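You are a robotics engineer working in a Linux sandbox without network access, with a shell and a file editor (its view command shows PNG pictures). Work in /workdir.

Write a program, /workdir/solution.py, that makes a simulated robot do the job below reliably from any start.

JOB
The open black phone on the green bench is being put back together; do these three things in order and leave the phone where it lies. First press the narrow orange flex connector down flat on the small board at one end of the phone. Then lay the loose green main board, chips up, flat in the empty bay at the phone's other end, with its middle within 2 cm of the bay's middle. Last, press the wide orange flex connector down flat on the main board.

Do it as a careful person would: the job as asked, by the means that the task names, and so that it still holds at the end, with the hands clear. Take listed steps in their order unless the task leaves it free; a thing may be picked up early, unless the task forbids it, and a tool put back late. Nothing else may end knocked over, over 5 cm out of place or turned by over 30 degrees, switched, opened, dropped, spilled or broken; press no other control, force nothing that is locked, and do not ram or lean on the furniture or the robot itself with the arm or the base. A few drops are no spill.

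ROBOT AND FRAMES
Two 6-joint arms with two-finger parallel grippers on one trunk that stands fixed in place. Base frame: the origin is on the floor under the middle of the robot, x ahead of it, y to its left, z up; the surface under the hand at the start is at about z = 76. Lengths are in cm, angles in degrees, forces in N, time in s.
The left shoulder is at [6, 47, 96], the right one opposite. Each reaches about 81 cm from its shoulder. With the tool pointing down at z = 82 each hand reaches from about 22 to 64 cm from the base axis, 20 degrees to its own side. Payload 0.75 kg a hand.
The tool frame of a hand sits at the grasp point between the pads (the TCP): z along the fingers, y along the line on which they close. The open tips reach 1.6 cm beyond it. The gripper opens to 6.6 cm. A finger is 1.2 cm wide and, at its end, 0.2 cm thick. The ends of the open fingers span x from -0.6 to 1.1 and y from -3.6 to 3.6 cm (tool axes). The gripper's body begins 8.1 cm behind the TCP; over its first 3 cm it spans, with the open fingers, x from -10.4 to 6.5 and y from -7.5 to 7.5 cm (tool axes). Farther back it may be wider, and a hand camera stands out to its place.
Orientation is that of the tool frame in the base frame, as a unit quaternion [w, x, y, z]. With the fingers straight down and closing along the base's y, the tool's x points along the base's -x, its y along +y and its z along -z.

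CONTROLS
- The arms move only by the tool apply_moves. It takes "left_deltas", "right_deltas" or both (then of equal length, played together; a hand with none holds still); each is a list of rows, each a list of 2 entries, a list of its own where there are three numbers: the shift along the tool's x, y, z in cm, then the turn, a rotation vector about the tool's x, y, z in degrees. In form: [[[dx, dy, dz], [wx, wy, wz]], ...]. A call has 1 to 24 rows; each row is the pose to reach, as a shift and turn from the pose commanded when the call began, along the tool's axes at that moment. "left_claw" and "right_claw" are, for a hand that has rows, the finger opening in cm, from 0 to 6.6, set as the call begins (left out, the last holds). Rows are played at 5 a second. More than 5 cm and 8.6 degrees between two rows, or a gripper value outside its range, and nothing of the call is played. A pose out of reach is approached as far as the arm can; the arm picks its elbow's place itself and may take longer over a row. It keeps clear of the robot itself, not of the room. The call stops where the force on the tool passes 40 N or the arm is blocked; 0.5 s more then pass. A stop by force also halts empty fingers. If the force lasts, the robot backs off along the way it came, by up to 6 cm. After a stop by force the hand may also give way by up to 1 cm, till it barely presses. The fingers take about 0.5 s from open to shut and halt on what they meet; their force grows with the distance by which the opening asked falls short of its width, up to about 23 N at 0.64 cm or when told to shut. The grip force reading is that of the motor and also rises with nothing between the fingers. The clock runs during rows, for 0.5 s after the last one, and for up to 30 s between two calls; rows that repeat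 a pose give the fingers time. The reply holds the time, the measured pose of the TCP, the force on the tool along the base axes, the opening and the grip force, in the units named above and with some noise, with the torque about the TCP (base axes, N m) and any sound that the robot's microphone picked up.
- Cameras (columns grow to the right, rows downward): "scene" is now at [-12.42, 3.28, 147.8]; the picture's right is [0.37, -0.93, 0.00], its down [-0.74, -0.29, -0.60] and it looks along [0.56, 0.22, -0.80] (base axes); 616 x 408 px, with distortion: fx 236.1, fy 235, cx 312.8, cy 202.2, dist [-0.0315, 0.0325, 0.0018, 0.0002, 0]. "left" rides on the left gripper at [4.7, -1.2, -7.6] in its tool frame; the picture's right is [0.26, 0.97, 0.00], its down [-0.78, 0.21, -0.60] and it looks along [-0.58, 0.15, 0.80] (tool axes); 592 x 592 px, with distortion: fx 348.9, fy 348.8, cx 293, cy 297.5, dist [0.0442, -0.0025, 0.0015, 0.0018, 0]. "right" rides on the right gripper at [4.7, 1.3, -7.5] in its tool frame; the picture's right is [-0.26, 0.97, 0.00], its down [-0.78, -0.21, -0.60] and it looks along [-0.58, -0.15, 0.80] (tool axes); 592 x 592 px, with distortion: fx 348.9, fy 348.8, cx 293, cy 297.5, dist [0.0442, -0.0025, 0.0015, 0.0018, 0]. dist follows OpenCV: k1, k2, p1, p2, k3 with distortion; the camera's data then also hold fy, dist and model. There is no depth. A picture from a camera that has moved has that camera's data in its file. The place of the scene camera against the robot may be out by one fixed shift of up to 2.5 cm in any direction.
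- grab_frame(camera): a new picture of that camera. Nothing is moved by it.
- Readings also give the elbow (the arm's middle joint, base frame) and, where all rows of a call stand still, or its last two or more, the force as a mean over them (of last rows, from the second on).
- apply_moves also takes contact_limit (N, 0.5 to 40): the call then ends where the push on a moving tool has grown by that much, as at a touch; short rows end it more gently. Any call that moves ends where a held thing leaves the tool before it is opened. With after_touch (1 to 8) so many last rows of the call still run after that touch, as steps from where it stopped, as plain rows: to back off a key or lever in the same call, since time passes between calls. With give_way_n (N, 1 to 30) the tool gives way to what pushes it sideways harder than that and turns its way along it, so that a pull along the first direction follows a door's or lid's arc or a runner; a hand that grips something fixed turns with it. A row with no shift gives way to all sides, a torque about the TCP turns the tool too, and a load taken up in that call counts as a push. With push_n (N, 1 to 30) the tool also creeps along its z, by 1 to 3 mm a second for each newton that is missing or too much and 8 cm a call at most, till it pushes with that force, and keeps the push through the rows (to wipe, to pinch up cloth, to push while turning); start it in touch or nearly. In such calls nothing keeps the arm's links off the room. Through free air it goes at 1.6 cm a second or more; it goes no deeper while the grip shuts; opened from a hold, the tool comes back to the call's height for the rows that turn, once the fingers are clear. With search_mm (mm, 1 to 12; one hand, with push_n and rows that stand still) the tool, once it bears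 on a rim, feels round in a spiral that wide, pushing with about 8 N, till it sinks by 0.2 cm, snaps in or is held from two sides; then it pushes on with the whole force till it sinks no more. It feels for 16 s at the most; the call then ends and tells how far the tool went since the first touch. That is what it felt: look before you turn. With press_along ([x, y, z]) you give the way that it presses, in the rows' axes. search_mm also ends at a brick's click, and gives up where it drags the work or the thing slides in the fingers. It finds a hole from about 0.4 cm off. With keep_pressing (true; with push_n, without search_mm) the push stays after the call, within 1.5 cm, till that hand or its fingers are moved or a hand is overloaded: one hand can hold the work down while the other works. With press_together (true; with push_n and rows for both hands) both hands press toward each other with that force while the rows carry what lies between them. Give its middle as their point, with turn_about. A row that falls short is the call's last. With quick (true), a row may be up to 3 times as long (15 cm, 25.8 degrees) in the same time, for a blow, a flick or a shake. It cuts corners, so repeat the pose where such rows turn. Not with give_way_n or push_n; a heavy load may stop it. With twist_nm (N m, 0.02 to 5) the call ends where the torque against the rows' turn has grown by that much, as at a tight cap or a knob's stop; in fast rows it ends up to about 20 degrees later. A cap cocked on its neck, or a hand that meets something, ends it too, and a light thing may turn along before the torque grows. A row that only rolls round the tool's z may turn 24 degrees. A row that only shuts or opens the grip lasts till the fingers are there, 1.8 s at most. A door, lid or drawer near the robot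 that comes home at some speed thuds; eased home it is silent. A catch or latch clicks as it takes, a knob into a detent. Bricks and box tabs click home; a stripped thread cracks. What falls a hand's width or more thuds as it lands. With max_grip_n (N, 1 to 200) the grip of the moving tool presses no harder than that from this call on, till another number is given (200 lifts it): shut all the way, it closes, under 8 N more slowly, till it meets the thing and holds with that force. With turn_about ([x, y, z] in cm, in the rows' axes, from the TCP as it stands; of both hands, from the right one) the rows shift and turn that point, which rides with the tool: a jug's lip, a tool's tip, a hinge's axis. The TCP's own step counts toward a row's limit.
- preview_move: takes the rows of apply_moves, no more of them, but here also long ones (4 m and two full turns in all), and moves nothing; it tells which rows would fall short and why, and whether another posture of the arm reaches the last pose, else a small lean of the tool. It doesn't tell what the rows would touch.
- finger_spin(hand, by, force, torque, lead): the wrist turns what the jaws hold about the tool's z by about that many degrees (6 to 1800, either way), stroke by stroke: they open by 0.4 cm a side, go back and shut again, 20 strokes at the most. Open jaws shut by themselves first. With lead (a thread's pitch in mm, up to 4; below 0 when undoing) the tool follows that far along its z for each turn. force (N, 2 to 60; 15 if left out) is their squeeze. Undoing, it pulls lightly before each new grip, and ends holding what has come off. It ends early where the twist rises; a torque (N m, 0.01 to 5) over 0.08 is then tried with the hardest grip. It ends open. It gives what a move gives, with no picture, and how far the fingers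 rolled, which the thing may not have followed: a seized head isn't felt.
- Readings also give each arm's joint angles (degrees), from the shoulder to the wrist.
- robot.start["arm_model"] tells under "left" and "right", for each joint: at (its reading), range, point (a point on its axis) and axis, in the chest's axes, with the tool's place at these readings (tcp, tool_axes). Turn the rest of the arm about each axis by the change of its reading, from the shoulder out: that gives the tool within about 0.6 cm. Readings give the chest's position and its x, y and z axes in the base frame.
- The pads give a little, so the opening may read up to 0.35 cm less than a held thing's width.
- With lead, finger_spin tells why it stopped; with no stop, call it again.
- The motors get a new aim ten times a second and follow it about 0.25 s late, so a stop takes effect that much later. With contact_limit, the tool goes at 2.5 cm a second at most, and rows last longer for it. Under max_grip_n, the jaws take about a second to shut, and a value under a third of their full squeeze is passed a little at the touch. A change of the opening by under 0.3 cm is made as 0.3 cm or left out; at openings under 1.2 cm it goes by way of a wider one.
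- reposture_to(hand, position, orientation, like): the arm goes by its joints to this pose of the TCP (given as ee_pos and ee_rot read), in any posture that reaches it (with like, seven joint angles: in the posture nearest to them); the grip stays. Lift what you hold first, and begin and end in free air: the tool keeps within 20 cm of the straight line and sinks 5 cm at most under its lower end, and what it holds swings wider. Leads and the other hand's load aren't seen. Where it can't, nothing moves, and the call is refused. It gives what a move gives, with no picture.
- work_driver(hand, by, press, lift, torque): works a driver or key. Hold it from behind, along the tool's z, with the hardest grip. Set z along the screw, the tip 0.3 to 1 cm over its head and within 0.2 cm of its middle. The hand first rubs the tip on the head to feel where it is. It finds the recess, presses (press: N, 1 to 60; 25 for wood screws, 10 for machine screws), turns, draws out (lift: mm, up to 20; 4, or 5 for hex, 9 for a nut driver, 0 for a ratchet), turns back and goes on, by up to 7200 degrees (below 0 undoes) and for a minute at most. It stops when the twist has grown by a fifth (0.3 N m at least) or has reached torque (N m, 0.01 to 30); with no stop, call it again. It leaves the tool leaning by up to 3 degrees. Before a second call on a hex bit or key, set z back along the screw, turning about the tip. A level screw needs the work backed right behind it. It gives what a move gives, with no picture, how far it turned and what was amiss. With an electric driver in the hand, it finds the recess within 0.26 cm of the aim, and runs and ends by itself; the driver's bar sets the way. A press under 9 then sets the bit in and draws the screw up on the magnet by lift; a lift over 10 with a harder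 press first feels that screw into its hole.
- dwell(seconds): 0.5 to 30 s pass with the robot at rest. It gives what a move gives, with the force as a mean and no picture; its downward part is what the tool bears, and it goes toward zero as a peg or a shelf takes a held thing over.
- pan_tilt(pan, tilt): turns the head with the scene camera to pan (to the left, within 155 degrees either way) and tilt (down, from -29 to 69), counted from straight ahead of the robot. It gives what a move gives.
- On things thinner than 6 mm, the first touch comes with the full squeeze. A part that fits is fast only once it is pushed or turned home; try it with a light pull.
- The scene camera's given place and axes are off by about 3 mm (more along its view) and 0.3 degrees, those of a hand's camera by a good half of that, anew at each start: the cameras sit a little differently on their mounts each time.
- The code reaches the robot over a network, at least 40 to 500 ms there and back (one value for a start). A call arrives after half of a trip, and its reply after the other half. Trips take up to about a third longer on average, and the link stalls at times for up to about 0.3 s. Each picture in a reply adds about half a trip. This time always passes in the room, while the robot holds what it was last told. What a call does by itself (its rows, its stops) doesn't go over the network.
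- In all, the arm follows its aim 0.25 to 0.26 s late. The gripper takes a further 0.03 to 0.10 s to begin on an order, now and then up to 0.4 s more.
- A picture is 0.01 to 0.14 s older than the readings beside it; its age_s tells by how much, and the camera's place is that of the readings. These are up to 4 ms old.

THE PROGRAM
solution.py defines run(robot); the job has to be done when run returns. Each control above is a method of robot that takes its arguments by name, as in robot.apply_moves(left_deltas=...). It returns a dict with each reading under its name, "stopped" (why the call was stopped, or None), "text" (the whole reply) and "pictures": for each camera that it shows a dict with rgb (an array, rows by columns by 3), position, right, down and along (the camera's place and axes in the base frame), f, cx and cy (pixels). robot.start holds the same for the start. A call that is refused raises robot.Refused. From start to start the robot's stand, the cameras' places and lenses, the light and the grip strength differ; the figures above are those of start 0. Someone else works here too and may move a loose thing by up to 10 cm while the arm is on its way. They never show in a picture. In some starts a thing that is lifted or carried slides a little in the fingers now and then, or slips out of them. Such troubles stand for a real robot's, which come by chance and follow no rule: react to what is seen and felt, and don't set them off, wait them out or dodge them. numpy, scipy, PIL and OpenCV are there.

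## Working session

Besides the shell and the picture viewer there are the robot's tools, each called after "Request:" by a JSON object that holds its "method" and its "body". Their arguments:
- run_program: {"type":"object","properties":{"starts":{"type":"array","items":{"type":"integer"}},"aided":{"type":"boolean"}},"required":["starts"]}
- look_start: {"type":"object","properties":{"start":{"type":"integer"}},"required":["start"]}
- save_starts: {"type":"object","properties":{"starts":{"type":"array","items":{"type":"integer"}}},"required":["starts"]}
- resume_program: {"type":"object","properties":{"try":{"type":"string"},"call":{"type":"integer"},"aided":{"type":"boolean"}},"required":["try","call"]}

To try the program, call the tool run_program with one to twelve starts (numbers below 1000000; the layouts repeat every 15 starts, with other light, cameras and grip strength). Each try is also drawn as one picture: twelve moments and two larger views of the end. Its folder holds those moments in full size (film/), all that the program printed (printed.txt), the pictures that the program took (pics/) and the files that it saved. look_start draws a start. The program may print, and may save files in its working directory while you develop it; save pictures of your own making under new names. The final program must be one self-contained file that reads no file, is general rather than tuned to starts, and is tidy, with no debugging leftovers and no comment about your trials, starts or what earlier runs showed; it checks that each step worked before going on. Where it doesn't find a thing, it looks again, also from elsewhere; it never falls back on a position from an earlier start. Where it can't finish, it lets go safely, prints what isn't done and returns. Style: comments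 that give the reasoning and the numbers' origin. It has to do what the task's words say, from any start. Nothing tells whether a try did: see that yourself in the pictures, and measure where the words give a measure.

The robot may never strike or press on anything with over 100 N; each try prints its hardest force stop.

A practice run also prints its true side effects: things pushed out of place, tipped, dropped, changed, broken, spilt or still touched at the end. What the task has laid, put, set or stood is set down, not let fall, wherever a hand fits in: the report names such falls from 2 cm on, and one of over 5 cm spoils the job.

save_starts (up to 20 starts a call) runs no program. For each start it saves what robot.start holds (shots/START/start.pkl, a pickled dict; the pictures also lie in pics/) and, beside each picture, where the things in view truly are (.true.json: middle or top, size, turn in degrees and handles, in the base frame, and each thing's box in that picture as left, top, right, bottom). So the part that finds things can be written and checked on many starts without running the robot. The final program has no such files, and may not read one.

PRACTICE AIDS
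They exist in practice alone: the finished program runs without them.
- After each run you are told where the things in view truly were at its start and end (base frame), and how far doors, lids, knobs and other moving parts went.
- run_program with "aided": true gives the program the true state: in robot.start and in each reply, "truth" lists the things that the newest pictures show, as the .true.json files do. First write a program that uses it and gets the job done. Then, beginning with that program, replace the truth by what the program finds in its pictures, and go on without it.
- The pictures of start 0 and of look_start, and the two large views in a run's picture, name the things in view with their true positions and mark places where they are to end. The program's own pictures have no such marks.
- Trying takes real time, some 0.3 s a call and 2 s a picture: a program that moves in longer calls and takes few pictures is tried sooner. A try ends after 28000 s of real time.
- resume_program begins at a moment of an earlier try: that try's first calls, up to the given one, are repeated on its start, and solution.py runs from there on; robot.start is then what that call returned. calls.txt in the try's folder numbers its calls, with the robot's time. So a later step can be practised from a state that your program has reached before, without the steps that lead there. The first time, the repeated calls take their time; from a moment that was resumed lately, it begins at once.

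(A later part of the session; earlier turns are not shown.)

```bash
cd /workdir; ls; ls dev runs; cat dev/mk.sh; cat dev/p1_geom.py; cat dev/p2_vision.py
```

```text
__pycache__
dev
pics
runs
shots
solution.py
start0
tools_truth.py
v
dev:
al.py
al2.py
base.py
cal1.py
cal2.py
cal2b.py
dbg.py
e1.py
e2.py
e3.py
e4.py
e5.py
e6.py
e7.py
e8.py
ex.py
f1.py
jt.py
lib.py
mk.sh
mont.py
old
ortho.py
p1_geom.py
p2_vision.py
p3_arm.py
p4_job.py
plot.py
rec.py
sets.py
sfm.pkl
sfm.py
sfm2.pkl
sfm3.pkl
t1.py
t10.py
t2.py
t3.py
t4.py
t5.py
t6.py
t7.py
t8.py
t9.py

runs:
002_start6
003_start2
004_start0
005_start0
006_start0
007_start0
008_start1
009_start1
010_start1
010_start3
011_start1
012_start1
cd /workdir; cat dev/p1_geom.py dev/p2_vision.py dev/p3_arm.py dev/p4_job.py dev/rec.py dev/dbg.py dev/$1 > solution.py; python3 -m py_compile solution.py
import copy

import cv2
import numpy as np
from scipy.spatial.transform import Rotation

# ---------------------------------------------------------------- poses (4 x 4, cm)

UP = np.array([0.0, 0.0, 1.0])


def frame(position=(0, 0, 0), turn=(0, 0, 0)):
    """Pose from a position and a rotation vector in degrees, or a rotation matrix."""
    pose = np.eye(4)
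    turn = np.asarray(turn, float)
    rotation = Rotation.from_rotvec(turn, degrees=True) if turn.ndim == 1 else Rotation.from_matrix(turn)
    pose[:3, :3], pose[:3, 3] = rotation.as_matrix(), position
    return pose


def inverse(pose):
    return np.linalg.inv(pose)


def carry(pose, points):
    return np.asarray(points, float) @ pose[:3, :3].T + pose[:3, 3]


def turn_of(pose):
    return Rotation.from_matrix(pose[:3, :3]).as_rotvec(degrees=True)


def yaw_of(pose):
    return np.degrees(np.arctan2(pose[1, 0], pose[0, 0]))


def tilt_of(pose):
    return np.degrees(np.arccos(np.clip(pose[2, 2], -1, 1)))


def between(start, end, share):
    """The pose that lies this share of the straight way from start to end."""
    pose = start @ frame(turn=share * turn_of(inverse(start) @ end))
    pose[:3, 3] = start[:3, 3] + share * (end[:3, 3] - start[:3, 3])
    return pose


# ---------------------------------------------------------------- what the things look like

DARK, PLATE, WHITE = (55, 55, 58), (185, 185, 188), (225, 225, 225)
ORANGE, GREEN, COPPER = (235, 130, 35), (25, 80, 55), (205, 135, 85)
AROUND = (160, 175, 130)  # a mean of bench cover, tile and bay: all lighter than phone and board


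def box(x0, x1, y0, y1):
    return [(x0, y0), (x1, y0), (x1, y1), (x0, y1)]


def disc(x, y, radius):
    return [(x + radius * np.cos(a), y + radius * np.sin(a)) for a in np.arange(12) * np.pi / 6]


class Look:
    """A flat thing as patches (colour, height, outline), painted in order, and their edges."""

    def __init__(self, patches, spacing, rough=0, unsure=0):
        self.patches = patches
        self.half = np.abs(np.concatenate([outline for _, _, outline in patches])).max(axis=0)
        self.height = np.median([height for _, height, _ in patches])
        scale = 50
        size = int(2 * scale * (self.half.max() + 1))
        owner = np.zeros((size, size), np.uint8)
        for number, (_, _, outline) in enumerate(patches, 1):
            cv2.fillPoly(owner, [np.round(np.array(outline) * scale + size / 2).astype(np.int32)], number)
        palette = np.array([AROUND] + [colour for colour, _, _ in patches], np.float32)
        self.painting, self.scale = palette[owner], scale

        def owner_at(point):
            column, row = np.round(point * scale + size / 2).astype(int)
            return owner[row, column]

        points, tangents, steps, telling = [], [], [], []
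        for number, (_, height, outline) in enumerate(patches, 1):
            corners = np.array(outline, float)
            for a, b in zip(corners, np.roll(corners, -1, axis=0)):
                length = np.linalg.norm(b - a)
                tangent = (b - a) / length
                across = 0.06 * np.array([-tangent[1], tangent[0]])
                count = max(1, int(length / spacing))
                for share in (np.arange(count) + 0.5) / count:
                    point = a + share * (b - a)
                    sides = owner_at(point + across), owner_at(point - across)
                    step = palette[sides[0]] - palette[sides[1]]
                    if number > rough and max(sides) == number and np.linalg.norm(step) > 80:
                        points.append([*point, height])
                        tangents.append([*tangent, 0])
                        steps.append(step / np.linalg.norm(step))
                        telling.append(number > unsure)
        self.points, self.tangents, self.steps, self.telling = map(np.array, (points, tangents, steps, telling))


PHONE = Look([
    (DARK, 0.8, [(-3.8, -7.5), (-3.1, -8.2), (3.1, -8.2), (3.8, -7.5),
                 (3.8, 7.5), (3.1, 8.2), (-3.1, 8.2), (-3.8, 7.5)]),
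    (PLATE, 0.6, box(-3.5, 3.5, -6.2, 7.4)),
    (GREEN, 0.55, box(-3.25, 2.0, -7.9, -6.35)),
    (PLATE, 0.7, box(-0.38, 0.27, -7.95, -7.33)),
    (DARK, 0.4, [(-3.07, -5.47), (-1.87, -5.47), (-1.87, -2.22), (-2.06, -2.07),
                 (-2.06, -1.25), (-1.76, -1.06), (-1.76, 2.37), (-3.07, 2.37)]),
    (DARK, 0.4, [(1.97, -5.68), (2.98, -5.68), (2.98, 2.37), (1.27, 2.37), (1.27, -1.15),
                 (2.08, -1.15), (2.08, -2.17), (1.27, -2.17), (1.27, -2.55), (1.97, -3.14)]),
    (ORANGE, 0.42, [(-1.53, -1.94), (0.66, -1.94), (0.66, -0.24), (1.69, 0.64), (1.69, 2.9), (-1.53, 2.9)]),
    (WHITE, 0.44, box(-0.48, 0.63, 0.40, 1.53)),
    (PLATE, 0.42, box(0.08, 0.48, 1.87, 2.9)),
    (ORANGE, 0.42, box(0.36, 1.55, -5.9, -4.66)),
    (DARK, 0.38, [(-3.5, 7.4), (1.2, 7.4), (1.2, 6.0), (3.5, 6.0), (3.5, 7.7), (-3.5, 7.7)]),
    (WHITE, 0.4, box(2.05, 2.87, 6.33, 7.15)),
], spacing=0.25, rough=3)

BOARD = Look([
    (GREEN, 0.08, [(-3.45, -2.25), (3.45, -2.25), (3.45, 2.25), (0.3, 2.25), (0.3, 1.43),
                   (-0.72, 1.43), (-0.72, 2.25), (-3.45, 2.25)]),
    (PLATE, 0.25, box(-3.02, -1.60, -1.20, -0.45)),
    (COPPER, 0.25, box(-1.96, -1.42, -0.31, 0.62)),
    (PLATE, 0.3, box(-2.92, -2.0, 1.03, 1.95)),
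    (DARK, 0.3, disc(-2.47, 1.51, 0.33)),
    (PLATE, 0.25, box(-1.80, -0.88, 0.82, 2.03)),
    (PLATE, 0.25, box(-1.29, 2.65, -1.20, 0.50)),
    (COPPER, 0.25, box(-1.29, 1.95, -1.05, 0.50)),
    (PLATE, 0.25, box(-0.59, 0.33, 0.61, 1.37)),
    (COPPER, 0.25, box(0.53, 1.10, 0.72, 2.04)),
    (PLATE, 0.25, box(1.26, 2.72, 0.84, 2.02)),
], spacing=0.2, unsure=1)


# ---------------------------------------------------------------- pictures

class View:
    """A picture with its camera; 'hidden' marks the pixels that show the robot's own fingers."""

    def __init__(self, picture):
        self.rgb = cv2.GaussianBlur(picture["rgb"].astype(np.float32), (0, 0), 0.7)
        self.pose = frame(picture["position"], np.array([picture[k] for k in ("right", "down", "along")]).T)
        self.focal = np.array([picture["f"], picture.get("fy", picture["f"])])
        self.centre = np.array([picture["cx"], picture["cy"]])
        self.dist = picture.get("dist", np.zeros(5))
        self.hidden = np.zeros(self.rgb.shape[:2], np.uint8)

    def project(self, points):
        """Pixels of base-frame points; those behind or far beside the camera land off the picture."""
        local = carry(inverse(self.pose), points)
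        x, y = np.moveaxis(np.clip(local[..., :2] / np.maximum(local[..., 2:], 1e-3), -1.6, 1.6), -1, 0)
        k1, k2, p1, p2, k3 = self.dist
        r2 = x * x + y * y
        radial = 1 + r2 * (k1 + r2 * (k2 + r2 * k3))
        bent = np.stack([x * radial + 2 * p1 * x * y + p2 * (r2 + 2 * x * x),
                         y * radial + 2 * p2 * x * y + p1 * (r2 + 2 * y * y)], axis=-1)
        return bent * self.focal + self.centre

    def colours(self, pixels):
        return cv2.remap(self.rgb, pixels.astype(np.float32), None, cv2.INTER_LINEAR,
                         borderMode=cv2.BORDER_REPLICATE)

    def shows(self, pixels):
        rows, columns = self.hidden.shape
        inside = np.all((pixels > 3) & (pixels < (columns - 4, rows - 4)), axis=-1)
        index = np.clip(np.round(pixels), 0, (columns - 1, rows - 1)).astype(int)
        return inside & (self.hidden[index[..., 1], index[..., 0]] == 0)

    def hide(self, pixels):
        cv2.fillConvexPoly(self.hidden, cv2.convexHull(pixels.reshape(-1, 2).astype(np.int32)), 1)

    def edge_offsets(self, pixels, normals, steps, reach):
        """How far along its normal each expected colour step lies, and how steep it is there."""
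        offsets = np.arange(-reach - 1, reach + 1.01, 0.5)
        line = pixels[:, None] + offsets[None, :, None] * normals[:, None]
        beside = (normals[:, ::-1] * (1.5, -1.5))[:, None]
        profile = (self.colours(line - beside) + self.colours(line) + self.colours(line + beside)) / 3
        level = np.einsum("nmc,nc->nm", profile, steps)
        slope = (level[:, 2:] - level[:, :-2]) * self.shows(line[:, 1:-1])
        offsets = offsets[1:-1]
        peaks = (slope[:, 1:-1] >= slope[:, 2:]) & (slope[:, 1:-1] > slope[:, :-2])
        # The root keeps a strong edge further off from outbidding a fair one close by.
        merit = peaks * np.sqrt(np.maximum(slope[:, 1:-1], 0)) / (1 + (offsets[1:-1] / reach) ** 2)
        best, rows = merit.argmax(axis=1) + 1, np.arange(len(pixels))
        before, top, after = slope[rows, best - 1], slope[rows, best], slope[rows, best + 1]
        fine = 0.25 * (after - before) / np.maximum(2 * top - before - after, 1e-6)
        return offsets[best] + np.clip(fine, -0.25, 0.25), top * (merit.max(axis=1) > 0)


def fit_edges(view, place, tangents, sides, steps, spread, reaches):
    """Fit the parameters of place(parameters) -> edge points to the picture.

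    spread is how far each parameter is expected to lie from zero; the search narrows through
    reaches (pixels). Returns the parameters, the share of the edge points in view that then lie
    on a fitting edge, and their number.
    """
    spread = np.append(spread, 0.5)  # one more: blur and glare widen what is light by a part of a pixel
    values = np.zeros(len(spread))
    lighter = np.clip(steps.sum(axis=1), -1, 1)
    for reach in reaches:
        points = place(values[:-1])
        pixels = view.project(points)
        normals = view.project(points + 0.01 * sides) - pixels
        along = view.project(points + 0.01 * tangents) - pixels
        along /= np.linalg.norm(along, axis=1, keepdims=True) + 1e-9
        normals -= along * np.sum(normals * along, axis=1, keepdims=True)
        normals /= np.linalg.norm(normals, axis=1, keepdims=True) + 1e-9
        seen = view.shows(pixels)
        offsets, slopes = view.edge_offsets(pixels, normals, steps, reach)
        trust = seen * np.clip((slopes - 4) / 8, 0, 1)  # grain alone gives slopes up to 4 levels a pixel
        moved = [view.project(place(values[:-1] + nudge)) - pixels for nudge in 1e-3 * np.eye(len(values) - 1)]
        jacobian = np.column_stack([np.sum(m * normals, axis=1) / 1e-3 for m in moved] + [-lighter])
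        offsets = offsets + values[-1] * lighter
        change = np.zeros(len(values))
        for width in (reach / 2, reach / 3, reach / 4, reach / 4):
            weights = trust / (1 + ((offsets - jacobian @ change) / width) ** 2) ** 2
            normal = jacobian.T @ (weights[:, None] * jacobian) + np.diag(spread ** -2.0)
            change = np.linalg.solve(normal, jacobian.T @ (weights * offsets) - values / spread ** 2)
        values += change
    return values[:-1], seen, (trust > 0.3) & (np.abs(offsets - jacobian @ change) < 0.8)


def refine(view, look, guess, shift=1.0, tilt=3.0, yaw=5.0, reaches=(12, 8, 5, 3, 2, 2)):
    """The pose near guess at which the look's edges fit the picture, with fit_edges' two scores."""
    def place(values):
        return carry(guess @ frame(values[:3], values[3:]), look.points)

    tangents = look.tangents @ guess[:3, :3].T
    sides = np.cross(guess[:3, 2], tangents)
    values, seen, fitting = fit_edges(view, place, tangents, sides, look.steps,
                                      [shift] * 3 + [tilt, tilt, yaw], reaches)
    count = np.sum(fitting & look.telling)
    return guess @ frame(values[:3], values[3:]), count / max(np.sum(seen & look.telling), 1), count


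HUES = np.float32([(0.2, 0.2, 0.2), (1, -1, 0), (0.3, 0.3, -0.6)]).T


def candidates(view, look, level, middle, radius, yaws, count):
    """Likely poses of a thing lying at this level near middle: its painting matched to a top view."""
    scale = 24 / look.half.max()  # pixels a cm: the thing is then about 48 pixels long
    side = 2 * int(scale * (np.linalg.norm(look.half) + 0.4)) + 1
    reach = int(radius * scale) + side // 2
    steps = (np.arange(3 * (2 * reach + 1)) - 3 * reach - 1) / (3 * scale)
    x, y = np.meshgrid(middle[0] + steps, middle[1] + steps)
    pixels = view.project(np.dstack([x, y, np.full_like(x, level + look.height)]))
    top = np.where(view.shows(pixels)[..., None], view.colours(pixels), np.float32(AROUND))
    top = cv2.GaussianBlur(cv2.resize(top, (2 * reach + 1,) * 2, interpolation=cv2.INTER_AREA), (0, 0), 0.7) @ HUES
    painting = cv2.GaussianBlur(look.painting, (0, 0), 0.8 * look.scale / scale) @ HUES
    grid = np.dstack(np.meshgrid(*[(np.arange(side) - side // 2) / scale] * 2))
    scores = []
    for yaw in yaws:
        own = grid @ frame(turn=(0, 0, yaw))[:2, :2]
        template = cv2.remap(painting, np.float32(own * look.scale + len(painting) / 2), None, cv2.INTER_LINEAR,
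                             borderMode=cv2.BORDER_REPLICATE)
        mask = np.all(np.abs(own) < look.half + 0.3, axis=2).astype(np.uint8)
        scores.append(cv2.matchTemplate(top, template, cv2.TM_CCOEFF_NORMED, mask=mask))
    scores = np.nan_to_num(np.array(scores), posinf=0, neginf=0)
    scores[scores > 1] = 0  # blank parts of the top view divide by nearly nothing
    rows, columns = np.indices(scores.shape[1:])
    for _ in range(count):
        turn, row, column = np.unravel_index(scores.argmax(), scores.shape)
        offset = (np.array([column, row]) - reach + side // 2) / scale
        yield frame((*(middle[:2] + offset), level), (0, 0, yaws[turn]))
        alike = np.abs((yaws - yaws[turn] + 180) % 360 - 180) < 25
        scores[alike[:, None, None] & (np.hypot(rows - row, columns - column) < 1.5 * scale)] = -1


def is_good(share, count):
    return share > 0.7 and count > 45


def find(view, look, level, middle, radius, yaws=np.arange(0, 360, 7.5), tilt=3.0):
    """The pose of a thing lying about level near middle, or None."""
    best, best_share = None, 0
    for guess in candidates(view, look, level, middle, radius, yaws, 8):
        pose, share, count = refine(view, look, guess, tilt=tilt, reaches=(10, 8, 6, 5, 4, 3, 2, 2))
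        if is_good(share, count) and share > best_share:
            best, best_share = pose, share
        if best_share > 0.82:
            break
    return best


def track(view, look, guess, tilt):
    """The pose of a thing that was last seen at guess, or None."""
    for reaches in ((6, 4, 3, 2, 2), (14, 10, 8, 5, 4, 3, 2, 2)):
        pose, share, count = refine(view, look, guess, tilt=tilt, reaches=reaches)
        if is_good(share - 0.08, count):
            return pose
    return find(view, look, guess[2, 3], guess[:2, 3], 3, yaw_of(guess) + np.arange(-15, 16, 5), tilt)


class Flex:
    """A flex connector: a flap hinged along its own x, orange up to 'film', then a steel strip."""

    def __init__(self, name, hinge, width, film, length):
        self.name, self.hinge, self.length = name, hinge, length
        across, along = np.linspace(-0.4, 0.4, 10) * width, np.linspace(0.05, length - 0.05, 12)
        edges = [(x, y, 0, 0, 1, 0) for x in across for y in (film, length)]
        edges += [(side * width / 2, y, 0, side, 0, 0) for y in along for side in (-1, 1)]
        self.points, self.outward = np.hsplit(np.array(edges, float), 2)

    def angle(self, view, phone):
        """How far it stands up, in degrees; None if too little of it shows."""
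        def place(values):
            return carry(phone @ self.hinge @ frame(values[:3], (values[3] + rough, 0, 0)), self.points)

        cooler = np.array([-1, 0, 1]) / 2 ** 0.5
        angles, scores = np.arange(0, 101, 2), []
        for angle in angles:
            pose = phone @ self.hinge @ frame(turn=(angle, 0, 0))
            pixels = view.project(carry(pose, [self.points - 0.05 * self.outward, self.points + 0.05 * self.outward]))
            inside, outside = view.colours(pixels) @ cooler
            scores.append(np.sum(np.clip(outside - inside, -50, 50) * view.shows(pixels).all(axis=0)))
        rough = angles[np.argmax(scores)]
        axes = (phone @ self.hinge @ frame(turn=(rough, 0, 0)))[:3, :3]
        sides = self.outward @ axes.T
        values, _, fitting = fit_edges(view, place, np.cross(axes[:, 2], sides), sides,
                                       np.tile(cooler, (len(sides), 1)), [0.03, 0.02, 0.03, 10], (4, 3, 2, 2))
        return rough + values[3] if fitting.mean() > 0.4 else None


NARROW = Flex("narrow flex connector", frame((0.96, -6.0, 0.62), (0, 0, 180)), 1.22, 0.57, 1.0)
WIDE = Flex("wide flex connector", frame((0.08, 3.0, 0.62)), 2.82, 0.68, 1.12)
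```

```bash
cd /workdir; cat dev/p3_arm.py
```

```text
# ---------------------------------------------------------------- arm and hand

TIP = frame((0.31, 0, 1.6), np.diag([-1.0, 1.0, -1.0]))
OPEN = 6.6

FINGER_EDGES = [((-0.47, 0, 0), (0.47, 0, 0), (0, 1, 0)),
                ((0.47, 0, 0), (1.39, 0.25, 2.6), (0, 1, 0)),
                ((-0.47, 0.35, 0), (-1.01, 1.42, 2.6), (1, 0, 0))]
FINGER = np.array([[(-0.6, -0.1, -0.1), (0.6, -0.1, -0.1), (0.6, 0.45, -0.1), (-0.6, 0.45, -0.1)],
                   [(-1.2, -0.1, 2.6), (1.6, -0.1, 2.6), (1.6, 1.6, 2.6), (-1.2, 1.6, 2.6)]])
KNUCKLE = np.array([[(-1.6, 1.0, 5.0), (0, 1.0, 5.0), (0, 2.8, 5.0), (-1.6, 2.8, 5.0)],
                    [(-1.8, 1.0, 5.6), (0, 1.0, 5.6), (0, 2.8, 5.6), (-1.8, 2.8, 5.6)]])
SLIP = np.array([0.08, 0.15, 0.2, 0.2, 0.25, 0.25])
MOBILITY = np.array([0.2, 0.4, 0.5, 0.15, 0.25, 0.4])
REACH = 57.0
BENCH = 76.0
SAFE = BENCH + 10


class Chain:
    """An arm's joints, from the robot's own arm model."""

    def __init__(self, start, side):
        model = start["arm_model"][side]
        chest = frame(start["chest position"], np.array(start["chest axes"]).T)
        self.moving = [i for i, (low, high) in enumerate(model["range"]) if high > low]
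        self.zero = np.array(model["at"])[self.moving]
        self.points = carry(chest, model["point"])[self.moving]
        self.axes = np.array(model["axis"])[self.moving] @ chest[:3, :3].T
        self.tip = chest @ frame(model["tcp"], np.array(model["tool_axes"]).T) @ TIP

    def forward(self, angles):
        """The tip's pose, and how it shifts (cm) and turns (degrees) for a degree of each joint."""
        pose, axes, points = np.eye(4), [], []
        for axis, point, angle in zip(self.axes, self.points, angles - self.zero):
            axes.append(pose[:3, :3] @ axis)
            points.append(carry(pose, point))
            pose = pose @ frame(point, axis * angle) @ frame(-point)
        pose = pose @ self.tip
        return pose, np.vstack([np.radians(np.cross(axes, pose[:3, 3] - points).T), np.transpose(axes)])

    def solve(self, goal, angles):
        angles = np.array(angles, float)
        for _ in range(20):
            pose, jacobian = self.forward(angles)
            miss = np.append(goal[:3, 3] - pose[:3, 3], turn_of(goal @ inverse(pose)))
            if np.abs(miss).max() < 2e-3:
                break
            step = np.linalg.solve(jacobian.T @ jacobian + 1e-5 * np.eye(6), jacobian.T @ miss)
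            angles += step / max(1, np.abs(step).max() / 15)
        return angles


class Trouble(Exception):
    """A step went wrong in a way that a fresh attempt may mend."""


class Hand:
    def __init__(self, robot, side):
        self.robot, self.side = robot, side
        self.chain = Chain(robot.start, side)
        self.skew = np.eye(4)
        self.read(robot.start)
        self.sent = self.reading
        self.sag = np.array([0.0, -0.8, 0.2, 0.0, 0.0, 0.0])
        self.play = np.array([0.15, 1.2, 0.5, 0.18, 0.22, 0.2])
        self.mount, self.mount_share = None, -1
        self.calibrate(View(robot.start["pictures"][side]))

    @property
    def tip(self):
        return self.reading @ self.skew

    def read(self, reply):
        w, x, y, z = reply[self.side + "_ee_rot"]
        self.reading = frame(reply[self.side + "_ee_pos"], Rotation.from_quat([x, y, z, w]).as_matrix()) @ TIP
        self.angles = self.chain.solve(self.reading, np.array(reply[self.side + "_joint angles"])[self.chain.moving])
        self.opening = reply[self.side + "_grip_width"]

    def send(self, rows, opening=None):
        """Play rows of joint angles."""
        for first in range(0, len(rows), 24):
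            poses = [self.chain.forward(row)[0] for row in rows[first:first + 24]]
            steps = [inverse(self.sent @ inverse(TIP)) @ pose @ inverse(TIP) for pose in poses]
            order = {self.side + "_deltas": [[step[:3, 3].tolist(), turn_of(step).tolist()] for step in steps]}
            if opening is not None:
                order[self.side + "_claw"] = float(opening)
            reply = self.robot.apply_moves(**order)
            self.read(reply)
            self.sent = self.reading if reply["stopped"] else poses[-1]
            if reply["stopped"]:
                raise Trouble(f"the {self.side} arm was stopped: {reply['stopped']}")

    def distance(self, point):
        return np.linalg.norm(point[:2] - self.chain.points[0, :2])

    def within_reach(self, pose):
        shoulder, pose = self.chain.points[0, :2], pose.copy()
        pose[:2, 3] = shoulder + (pose[:2, 3] - shoulder) * min(1, REACH / self.distance(pose[:3, 3]))
        return pose

    def grip(self, opening):
        self.send([self.chain.solve(self.sent, self.angles)] * 4, opening)

    def move(self, *goals, step=2.5, opening=None):
        path, last = [self.angles], self.tip
        for goal in goals:
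            length = np.linalg.norm(goal[:3, 3] - last[:3, 3])
            count = int(max(length / step, np.linalg.norm(turn_of(goal @ inverse(last))) / 6)) + 1
            for share in np.arange(1, count + 1) / count:
                path.append(self.chain.solve(between(last, goal, share) @ inverse(self.skew), path[-1]))
            last = goal
        rows, way, mark, run = [], np.zeros(6), path[0], np.zeros(6)
        slides = np.ptp(path, axis=0) > SLIP
        for before, after in zip(path, path[1:]):
            moves = slides & (np.abs(after - mark) > 0.05)
            new_way = np.where(moves, np.sign(after - mark), way)
            run = np.where(new_way == way, run, 0) + moves * (after - mark)
            if np.any(np.abs(new_way - way) * self.play > 0.4):
                rows.append(before + self.sag + new_way * self.play)
            way, mark = new_way, np.where(moves, after, mark)
            rows.append(after + self.sag + way * self.play)
        self.send(rows + [rows[-1]] * 2 + [path[-1] + self.sag], opening)
        short = np.clip(path[-1] - self.angles, -0.8, 0.8) * (np.abs(run) > 0.7)
        self.sag += 0.25 * short
        self.play = np.maximum(self.play + 0.15 * way * short, 0.1)

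    def travel(self, goal, opening=None):
        """A long move: up to a safe height first, and round the way that the wrist has room for."""
        start = self.tip
        start[2, 3] = max(start[2, 3], min(goal[2, 3], SAFE))
        turn = (yaw_of(goal) - yaw_of(start) + 180) % 360 - 180
        middles = [frame((start[:3, 3] + goal[:3, 3]) / 2, (0, 0, yaw_of(start) + turn / 2 + extra))
                   for extra in (0, 180)]
        middle = min(middles, key=lambda pose: abs(self.chain.solve(goal, self.chain.solve(pose, self.angles))[5]))
        self.move(start, middle, goal, step=3.5, opening=opening)

    def creep(self, goal, tolerance=0.04):
        weights = np.array([1 / 0.03] * 3 + [1 / 0.5] * 3)
        waited, last = np.zeros(6), np.zeros(6)
        for _ in range(25):
            miss = np.append(goal[:3, 3] - self.tip[:3, 3], turn_of(goal @ inverse(self.tip)))
            if np.abs(miss[:3]).max() < tolerance and np.abs(miss[3:]).max() < 0.7:
                break
            system = np.vstack([weights[:, None] * self.chain.forward(self.angles)[1], np.diag(1 / MOBILITY)])
            wanted = np.linalg.lstsq(system, np.append(weights * miss, np.zeros(6)), rcond=None)[0]
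            waited, last = np.where(wanted * last > 0, waited + 1, 0), wanted
            limit = self.play * (0.8 + 0.03 * waited) + 0.5 * np.abs(wanted)
            self.send([self.angles + self.sag + np.clip(10 * wanted, -limit, limit)])
        self.send([self.angles + self.sag])

    def press(self, depth):
        lever = self.chain.forward(self.angles)[1][2]
        rest = self.angles + self.sag
        push = -np.sign(lever) * self.play * (np.abs(lever) > 0.2)
        self.send([rest + push - lever / (lever @ lever) * depth * share for share in (0, 0.25, 0.5, 0.75, 1, 1)])

    def view(self, picture=None):
        view = View(picture or self.robot.grab_frame(camera=self.side)["pictures"][self.side])
        if self.mount_share < 0.95 and self.opening > OPEN - 0.1:
            self.calibrate(view)
        view.pose = self.tip @ self.mount
        for sign in (-1, 1):
            for part in (FINGER, KNUCKLE):
                end, shaft = view.project(carry(self.tip, (part + (0, self.opening / 2, 0)) * (1, sign, 1)))
                view.hide(np.array([end, end + 8 * (shaft - end)]))
        return view

    def level(self, flat):
        """Take a thing that lies flat as a spirit level; returns its pose in the corrected frame."""
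        eye = (self.tip @ self.mount)[:3, 3]
        righting = frame(eye, np.degrees(np.cross(flat[:3, 2], UP))) @ frame(-eye)
        self.skew = inverse(self.reading) @ righting @ self.tip
        return righting @ flat

    def calibrate(self, view):
        view = copy.copy(view)
        view.pose = inverse(self.reading) @ view.pose
        shares = (np.arange(14)[:, None] + 1) / 15
        points, tangents, sides = [], [], []
        for mirror in (np.array([1, -1, 1]), np.array([1, 1, 1])):
            for start, end, inward in map(np.array, FINGER_EDGES):
                points.extend((start + shares * (end - start) + (0, self.opening / 2, 0)) * mirror)
                tangents.extend([(end - start) * mirror] * len(shares))
                sides.extend([inward * mirror] * len(shares))
        points, tangents, sides = map(np.array, (points, tangents, sides))
        darker = np.full(points.shape, -3 ** -0.5)
        rgb, view.rgb = view.rgb, np.minimum(view.rgb.max(axis=2, keepdims=True), 90).repeat(3, axis=2)
        rough, _, _ = fit_edges(view, lambda shift: points + shift, tangents, sides, darker, [0.3] * 3,
                                (20, 16, 12, 12, 8, 8))
        view.rgb = rgb
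        fine, _, fitting = fit_edges(view, lambda shift: points + rough + shift, tangents, sides, darker, [0.3] * 3,
                                     (5, 4, 3, 2, 2))
        if fitting.mean() > self.mount_share:
            self.mount, self.mount_share = frame(-rough - fine) @ view.pose, fitting.mean()
```

```bash
cd /workdir; cat dev/p4_job.py; cat dev/rec.py dev/dbg.py dev/f1.py; cat dev/lib.py dev/sets.py dev/mont.py
```

```text
# ---------------------------------------------------------------- the job

BACKWARD = frame(turn=(0, 0, 180))
GRIP = frame((-2.5, 0, 0)) @ BACKWARD
BOARD_BOX = np.array([(x, y, z) for x in (-3.55, 3.55) for y in (-2.35, 2.35) for z in (0, 0.3)])
BAY = frame((0, 5.6, 0.42))
RIM = 0.9
SPOTS = [(38, 0), (38, 13), (48, 0), (48, 13), (29, 0), (29, 13), (38, -12), (38, 26), (48, 26), (29, 26)]


def slanted(y, z, slope=7):
    """The board in the phone's frame, with its socket edge at y, z and its far edge raised."""
    return frame((0, y, z), (slope, 0, 0)) @ frame((0, 2.25, 0))


def upright(pose):
    return frame(pose[:3, 3], (0, 0, yaw_of(pose)))


class Thing:
    def __init__(self, name, look, flat):
        self.name, self.look, self.flat, self.pose = name, look, flat, None


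class Job:
    def __init__(self, robot):
        self.robot = robot
        self.hands = [Hand(robot, "left"), Hand(robot, "right")]
        self.phone, self.board = Thing("phone", PHONE, True), Thing("main board", BOARD, False)
        self.working = None
        self.held = None
        self.picked_at = None

    # -- seeing

    def look(self, hand, *things):
        view = hand.view()
        if self.held is not None:
            self.board.pose = hand.tip @ self.held
        for thing in things:
            if thing is self.phone and self.board.pose is not None:
                view.hide(view.project(carry(self.board.pose, BOARD_BOX)))
            guess, tilt = (upright(thing.pose), 0.5) if thing.flat else (thing.pose, 4)
            pose = track(view, thing.look, guess, tilt)
            if pose is None:
                raise Trouble(f"the {thing.name} isn't where it was")
            thing.pose = pose
            if thing is self.board and self.held is not None:
                self.held = inverse(hand.tip) @ pose
        return view

    def seek(self, hand, thing):
        last = np.array(SPOTS[0]) if thing.pose is None else thing.pose[:2, 3]
        mirror = (1, 1 if hand.side == "left" else -1)
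        spots = sorted(np.array(SPOTS) * mirror, key=lambda spot: np.linalg.norm(spot - last))
        for spot, height in [(last, 9)] + [(spot, 17) for spot in [last] + spots]:
            hand.travel(hand.within_reach(frame((spot[0] - 1, spot[1], BENCH + height)) @ BACKWARD), OPEN)
            view = hand.view()
            pose = find(view, thing.look, BENCH + (0 if thing.flat else 0.7), spot, height + 2,
                        tilt=3 if thing.flat else 8)
            if pose is not None:
                thing.pose = hand.level(pose) if thing.flat else pose
                return
        raise Trouble(f"the {thing.name} is nowhere to be seen")

    # -- moving

    def park(self, hand):
        hand.travel(frame((32, 27 if hand.side == "left" else -27, BENCH + 20), (0, 0, yaw_of(hand.tip))), OPEN)

    def take_turn(self, *points):
        hand = min(self.hands, key=lambda hand: max(map(hand.distance, points)))
        if hand is not self.working:
            self.park(self.hands[hand is self.hands[0]])
            self.working = hand
        return hand

    def align(self, hand, things, goal, tolerance, step=2.5, opening=None):
        """Move and look in turn until the tip is at goal(), which follows what is seen."""
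        hand.move(goal(), step=step, opening=opening)
        for _ in range(6):
            self.look(hand, *things)
            miss = inverse(goal()) @ hand.tip
            self.note('align', miss)
            if np.all(np.abs(miss[:3, 3]) < tolerance) and np.abs(turn_of(miss)).max() < 1 + 2 * np.min(tolerance):
                return
            if np.abs(miss[:3, 3]).max() > 0.3 or np.abs(turn_of(miss)).max() > 1.5:
                hand.move(goal(), step=step)
            else:
                hand.creep(goal())
        raise Trouble(f"the {hand.side} hand doesn't get to its place")

    def back_off(self, hand):
        hand.move(frame((0, 0, 1)) @ hand.tip, frame((0, 0, 3)) @ hand.tip, step=0.5)

    # -- the flex connectors

    def flex_angle(self, hand, flex):
        for shift in (2.0, 0.0):
            middle = carry(flex.hinge, (0, 0.5, 0))
            hand.move(upright(self.phone.pose) @ frame((middle[0] + shift, middle[1], 4)) @ BACKWARD, opening=OPEN)
            angle = flex.angle(self.look(hand, self.phone), self.phone.pose)
            self.note('angle %s' % angle)
            if angle is not None:
                return angle
        raise Trouble(f"the {flex.name} can't be made out")

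    def press_flex(self, flex):
        hand = self.take_turn(carry(self.phone.pose, flex.hinge[:3, 3]))
        self.seek(hand, self.phone)
        angle = np.radians(self.flex_angle(hand, flex))

        def over(length, height):
            x, y, _ = carry(flex.hinge, (0, length, 0))
            return upright(self.phone.pose) @ frame((x, y, height)) @ BACKWARD

        aim = 0.62 * flex.length
        above = 1.25 + flex.length * np.sin(angle)
        self.align(hand, [self.phone], lambda: over(aim * np.cos(angle), above + 1), 0.5, opening=0)
        self.align(hand, [self.phone], lambda: over(aim * np.cos(angle), above), (0.15, 0.1, 0.3), step=0.5)
        hand.move(over(aim, 0.65), step=0.2)
        hand.press(1.0)
        self.look(hand, self.phone)
        x, y, z = (inverse(self.phone.pose @ flex.hinge) @ hand.tip)[:3, 3]
        self.note('pressed at %.2f %.2f %.2f' % (x, y, z))
        self.back_off(hand)
        angle = self.flex_angle(hand, flex)
        if angle > 9:
            raise Trouble(f"the {flex.name} still stands at {angle:.0f} degrees")

    # -- the main board

    def pick_board(self, hand):
        def over(height):
            return self.board.pose @ frame((0, 0, height)) @ GRIP

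        self.align(hand, [self.board], lambda: over(3.5), 0.7, opening=5.5)
        self.align(hand, [self.board], lambda: over(0.7), (0.2, 0.15, 0.25), step=0.7)
        for depth in (0.1, 0.2, 0.4):
            hand.move(over(-depth), step=0.25)
            self.look(hand, self.board)
            miss = inverse(over(0)) @ hand.tip
            self.note('down', miss)
            if miss[2, 3] < 0.07:
                break
        if abs(miss[1, 3]) > 0.45:
            raise Trouble("a finger has come down on the main board")
        self.picked_at = hand.tip
        hand.grip(0)
        self.look(hand, self.board)
        self.held = inverse(hand.tip) @ self.board.pose
        hand.move(frame((0, 0, 0.8)) @ hand.tip, step=0.4)
        self.look(hand, self.board)
        self.note('held %.2f' % hand.opening, self.held)
        if abs(hand.opening - 4.45) > 0.3 or abs(self.held[2, 3]) > 0.4:
            raise Trouble("the main board didn't come along")

    def slide_in(self, hand):
        def board_at(pose):
            return lambda: upright(self.phone.pose) @ pose @ inverse(self.held)

        things = [self.board, self.phone]
        self.align(hand, things, board_at(slanted(4.9, 1.9)), 0.5, step=1.5)
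        self.align(hand, things, board_at(slanted(4.7, 0.68)), (0.12, 0.25, 0.1), step=0.4)
        self.align(hand, things, board_at(slanted(3.7, 0.68)), (0.12, 0.2, 0.1), step=0.3)
        self.align(hand, things, board_at(slanted(3.36, 0.68)), (0.07, 0.07, 0.1), step=0.3)
        self.held = None
        hand.grip(hand.opening + 0.4)
        self.look(hand, *things); self.note('released')
        self.back_off(hand)

    def board_in_phone(self, hand):
        hand.move(upright(self.phone.pose) @ frame((-2, 4, 5)) @ BACKWARD, opening=OPEN)
        self.look(hand, self.board, self.phone)
        self.note('check')
        return inverse(self.phone.pose @ BAY) @ self.board.pose

    def lay_board(self):
        hand = self.take_turn(carry(self.phone.pose, BAY[:3, 3]), self.board.pose[:3, 3])
        self.seek(hand, self.phone)
        self.seek(hand, self.board)
        self.pick_board(hand)
        self.slide_in(hand)
        lie = self.board_in_phone(hand)

    def glance(self):
        for hand in self.hands:
            view = hand.view(self.robot.start["pictures"][hand.side])
            for thing in (self.phone, self.board):
                if thing.pose is None:
                    thing.pose = find(view, thing.look, BENCH + (0 if thing.flat else 0.7), view.pose[:2, 3] + (8, 0), 20)
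        for thing, hand in ((self.phone, self.hands[1]), (self.board, self.hands[0])):
            if thing.pose is None:
                self.park(self.hands[hand is self.hands[0]])
                self.working = hand
                self.seek(hand, thing)

    def note(self, *words):
        pass


import pickle, time
np.set_printoptions(precision=2, suppress=True, linewidth=200)
class Recorder:
    def __init__(s, robot):
        s.robot = robot; s.start = robot.start; s.Refused = robot.Refused; s.log = [('start', {}, robot.start)]; s.n = 0; s.last = robot.start; s.clock = 0
    def __getattr__(s, name):
        def call(**kw):
            r = getattr(s.robot, name)(**kw); s.n += 1; s.last = r; s.clock = r.get('clock', s.clock)
            s.log.append((name, kw, r))
            if r.get('stopped'): print('  [%d] STOPPED' % s.n, r['stopped'])
            for l in r['text'].split('\n'):
                if 'sound' in l or 'hear' in l or 'micro' in l: print('  [%d]' % s.n, l)
            return r
        return call
    def dump(s): pickle.dump(s.log, open('log.pkl', 'wb'))
    def truth(s):
        out = []
        for t in s.last.get('truth', []):
            n = t['name']
            if 'flex' in n: out.append('%s%.0f' % (n[0], t['now']))
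            elif n in ('main board', 'open black phone'): out.append('%s %s y%.0f t%.0f' % (n.split()[-1][0], ','.join(map(str, t['centre'])), t['yaw'] + 90, t['tilt']))
        return ' '.join(sorted(out))
def thing(r, name):
    for t in r['truth']:
        if t['name'] == name: return t
def show(T): return '%s %s' % (T[:3, 3], turn_of(T))
def _note(self, tag, pose=None):
    rb = self.robot; h = self.working
    s = '%d %.0fs %s' % (rb.n, rb.clock, tag)
    if pose is not None: s += ' ' + show(pose)
    if self.board.pose is not None and np.linalg.norm((inverse(self.phone.pose) @ self.board.pose)[:2, 3] - (0, 5.6)) < 4 and tag != 'check0':
        s += ' B ' + show(inverse(self.phone.pose) @ self.board.pose)
    print(' '.join(s.split()).replace('[ ', '['), '|', rb.truth())
Job.note = _note
def run(robot):
    rb = Recorder(robot)
    try:
        job = Job(rb)
        job.glance()
        job.press_flex(NARROW)
        job.lay_board()
        job.press_flex(WIDE)
        job.park(job.working)
    finally:
        rb.dump()
import sys,pickle,time,glob
src=''.join(open('/workdir/dev/'+f).read() for f in ('p1_geom.py','p2_vision.py','p3_arm.py','p4_job.py','rec.py'))
exec(compile(src,'lib_src','exec'))
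class Fake:
    def __init__(s,start): s.start=start
def draw(v,look,pose,im=None,col=(255,0,255),scale=1):
    if im is None: im=cv2.resize(v.rgb.astype(np.uint8)[...,::-1].copy(),None,fx=scale,fy=scale,interpolation=cv2.INTER_CUBIC)
    for p in v.project(carry(pose,look.points)):
        cv2.circle(im,tuple(np.round((p+0.5)*scale-0.5).astype(int).tolist()),0 if scale<2 else 1,col,-1)
    return im
exec(open('/workdir/dev/lib.py').read())
import json,os
def tpose(t,look):
    if look is PHONE: return frame((*t['centre'][:2],76),(0,0,t['yaw']+90))
    return frame((*t['centre'][:2],t['foot_top_z'][0]),(0,0,t['yaw']+90))
def start_views(ns=range(15)):
    for n in ns:
        s=pickle.load(open('/workdir/shots/%d/start.pkl'%n,'rb'))
        for side in('left','right'):
            h=Hand(Fake(s),side); v=h.view(s['pictures'][side])
            t=json.load(open('/workdir/shots/%d/pics/000_scene.true.json'%n))['things']
            yield '%d%s'%(n,side[0]),v,{x['name']:x for x in t}
def run_views(d):
    log=pickle.load(open(d+'/log.pkl','rb')); s=log[0][2]; H={}
    T={x['name']:x for x in s.get('truth',[])}
    for side in('left','right'):
        H[side]=Hand(Fake(s),side); H[side].view(s['pictures'][side])
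    for i,(name,kw,r) in enumerate(log):
        T.update({x['name']:x for x in r.get('truth',[])})
        if name=='grab_frame':
            if kw['camera'] in H: yield '%s_%d%s'%(d.split('/')[-1][:3],i,kw['camera'][0]),H[kw['camera']].view(r['pictures'][kw['camera']]),dict(T)
        elif 'left_ee_pos' in r:
            for h in H.values(): h.read(r)
import sys,cv2,numpy as np,glob
def mont(ims,cols,out,scale=1):
    h=max(i.shape[0] for i in ims);w=max(i.shape[1] for i in ims)
    ims=[cv2.copyMakeBorder(i,0,h-i.shape[0],0,w-i.shape[1],cv2.BORDER_CONSTANT) for i in ims]
    while len(ims)%cols: ims.append(np.zeros_like(ims[0]))
    m=np.vstack([np.hstack(ims[i:i+cols]) for i in range(0,len(ims),cols)])
    if scale!=1: m=cv2.resize(m,None,fx=scale,fy=scale,interpolation=cv2.INTER_AREA if scale<1 else cv2.INTER_CUBIC)
    cv2.imwrite(out,m)
if __name__=='__main__':
    ims=[]
    for f in sys.argv[4:]:
        i=cv2.imread(f); cv2.putText(i,f.split('/')[-1],(5,i.shape[0]-8),0,0.6,(0,255,255),2); ims.append(i)
    mont(ims,int(sys.argv[2]),sys.argv[1],float(sys.argv[3]))
```

```bash
cd /workdir; cat runs/012_start1/printed.txt | head -40; ls runs/012_start1/pics runs/011_start1/pics; cat dev/t10.py
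```

```text
8 24s angle 21.438623882672577 | b 42.0,14.0,77.4 y0 t0 n22 p 43.0,-2.0,76.4 y0 t0 w24
10 25s align [0.14 -0.2 0.18] [0.19 -0.08 0.24] | b 42.0,14.0,77.4 y0 t0 n22 p 43.0,-2.0,76.4 y0 t0 w24
12 27s align [0.06 0.04 0.06] [0.09 -0.08 -0.09] | b 42.0,14.0,77.4 y0 t0 n22 p 43.0,-2.0,76.4 y0 t0 w24
  [14] heard: thud
15 32s pressed at 0.19 0.74 0.15 | b 42.0,14.0,77.4 y0 t0 n0 p 43.1,-1.9,76.4 y0 t0 w24
18 36s angle 9.241447079109493 | b 42.0,14.0,77.4 y0 t0 n1 p 43.1,-1.9,76.4 y0 t0 w24
Traceback (most recent call last):
  File "solution.py", line 766, in run
    job.press_flex(NARROW)
    ~~~~~~~~~~~~~~^^^^^^^^
  File "solution.py", line 654, in press_flex
    raise Trouble(f"the {flex.name} still stands at {angle:.0f} degrees")
<run_path>.Trouble: the narrow flex connector still stands at 9 degrees
runs/011_start1/pics:
000_left.json
000_left.png
000_right.json
000_right.png
000_scene.json
000_scene.png
008_right.json
008_right.png
011_right.json
011_right.png
013_right.json
013_right.png
015_right.json
015_right.png
038_right.json
038_right.png
040_right.json
040_right.png
042_right.json
042_right.png
044_right.json
044_right.png
047_right.json
047_right.png

runs/012_start1/pics:
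000_left.json
000_left.png
000_right.json
000_right.png
000_scene.json
000_scene.png
008_right.json
008_right.png
011_right.json
011_right.png
013_right.json
013_right.png
015_right.json
015_right.png
019_right.json
019_right.png
023_right.json
023_right.png
exec(open('/workdir/dev/lib.py').read())
np.set_printoptions(precision=3)
for d,side in(('011_start1','right'),('008_start1','left'),('007_start0','left')):
    log=pickle.load(open('/workdir/runs/%s/log.pkl'%d,'rb')); H=Hand(Fake(log[0][2]),side); print(d,show(H.mount)); k=0
    for i,(name,kw,r) in enumerate(log):
        if name=='grab_frame':
            k+=1
            if k<5 or k%6==0:
                v=View(r['pictures'][side]); print(i,show(inverse(H.reading)@v.pose@inverse(H.mount)),H.opening,{k:x for k,x in r['pictures'][side].items() if k in('position','along','age_s')})
        elif 'left_ee_pos' in r: H.read(r)
```

```bash
cd /workdir; rm -f v/a.png; python3 dev/mont.py v/a.png 2 1.4 runs/012_start1/pics/008_right.png runs/012_start1/pics/013_right.png runs/012_start1/pics/019_right.png runs/012_start1/pics/023_right.png
```

```text
(no output)
```

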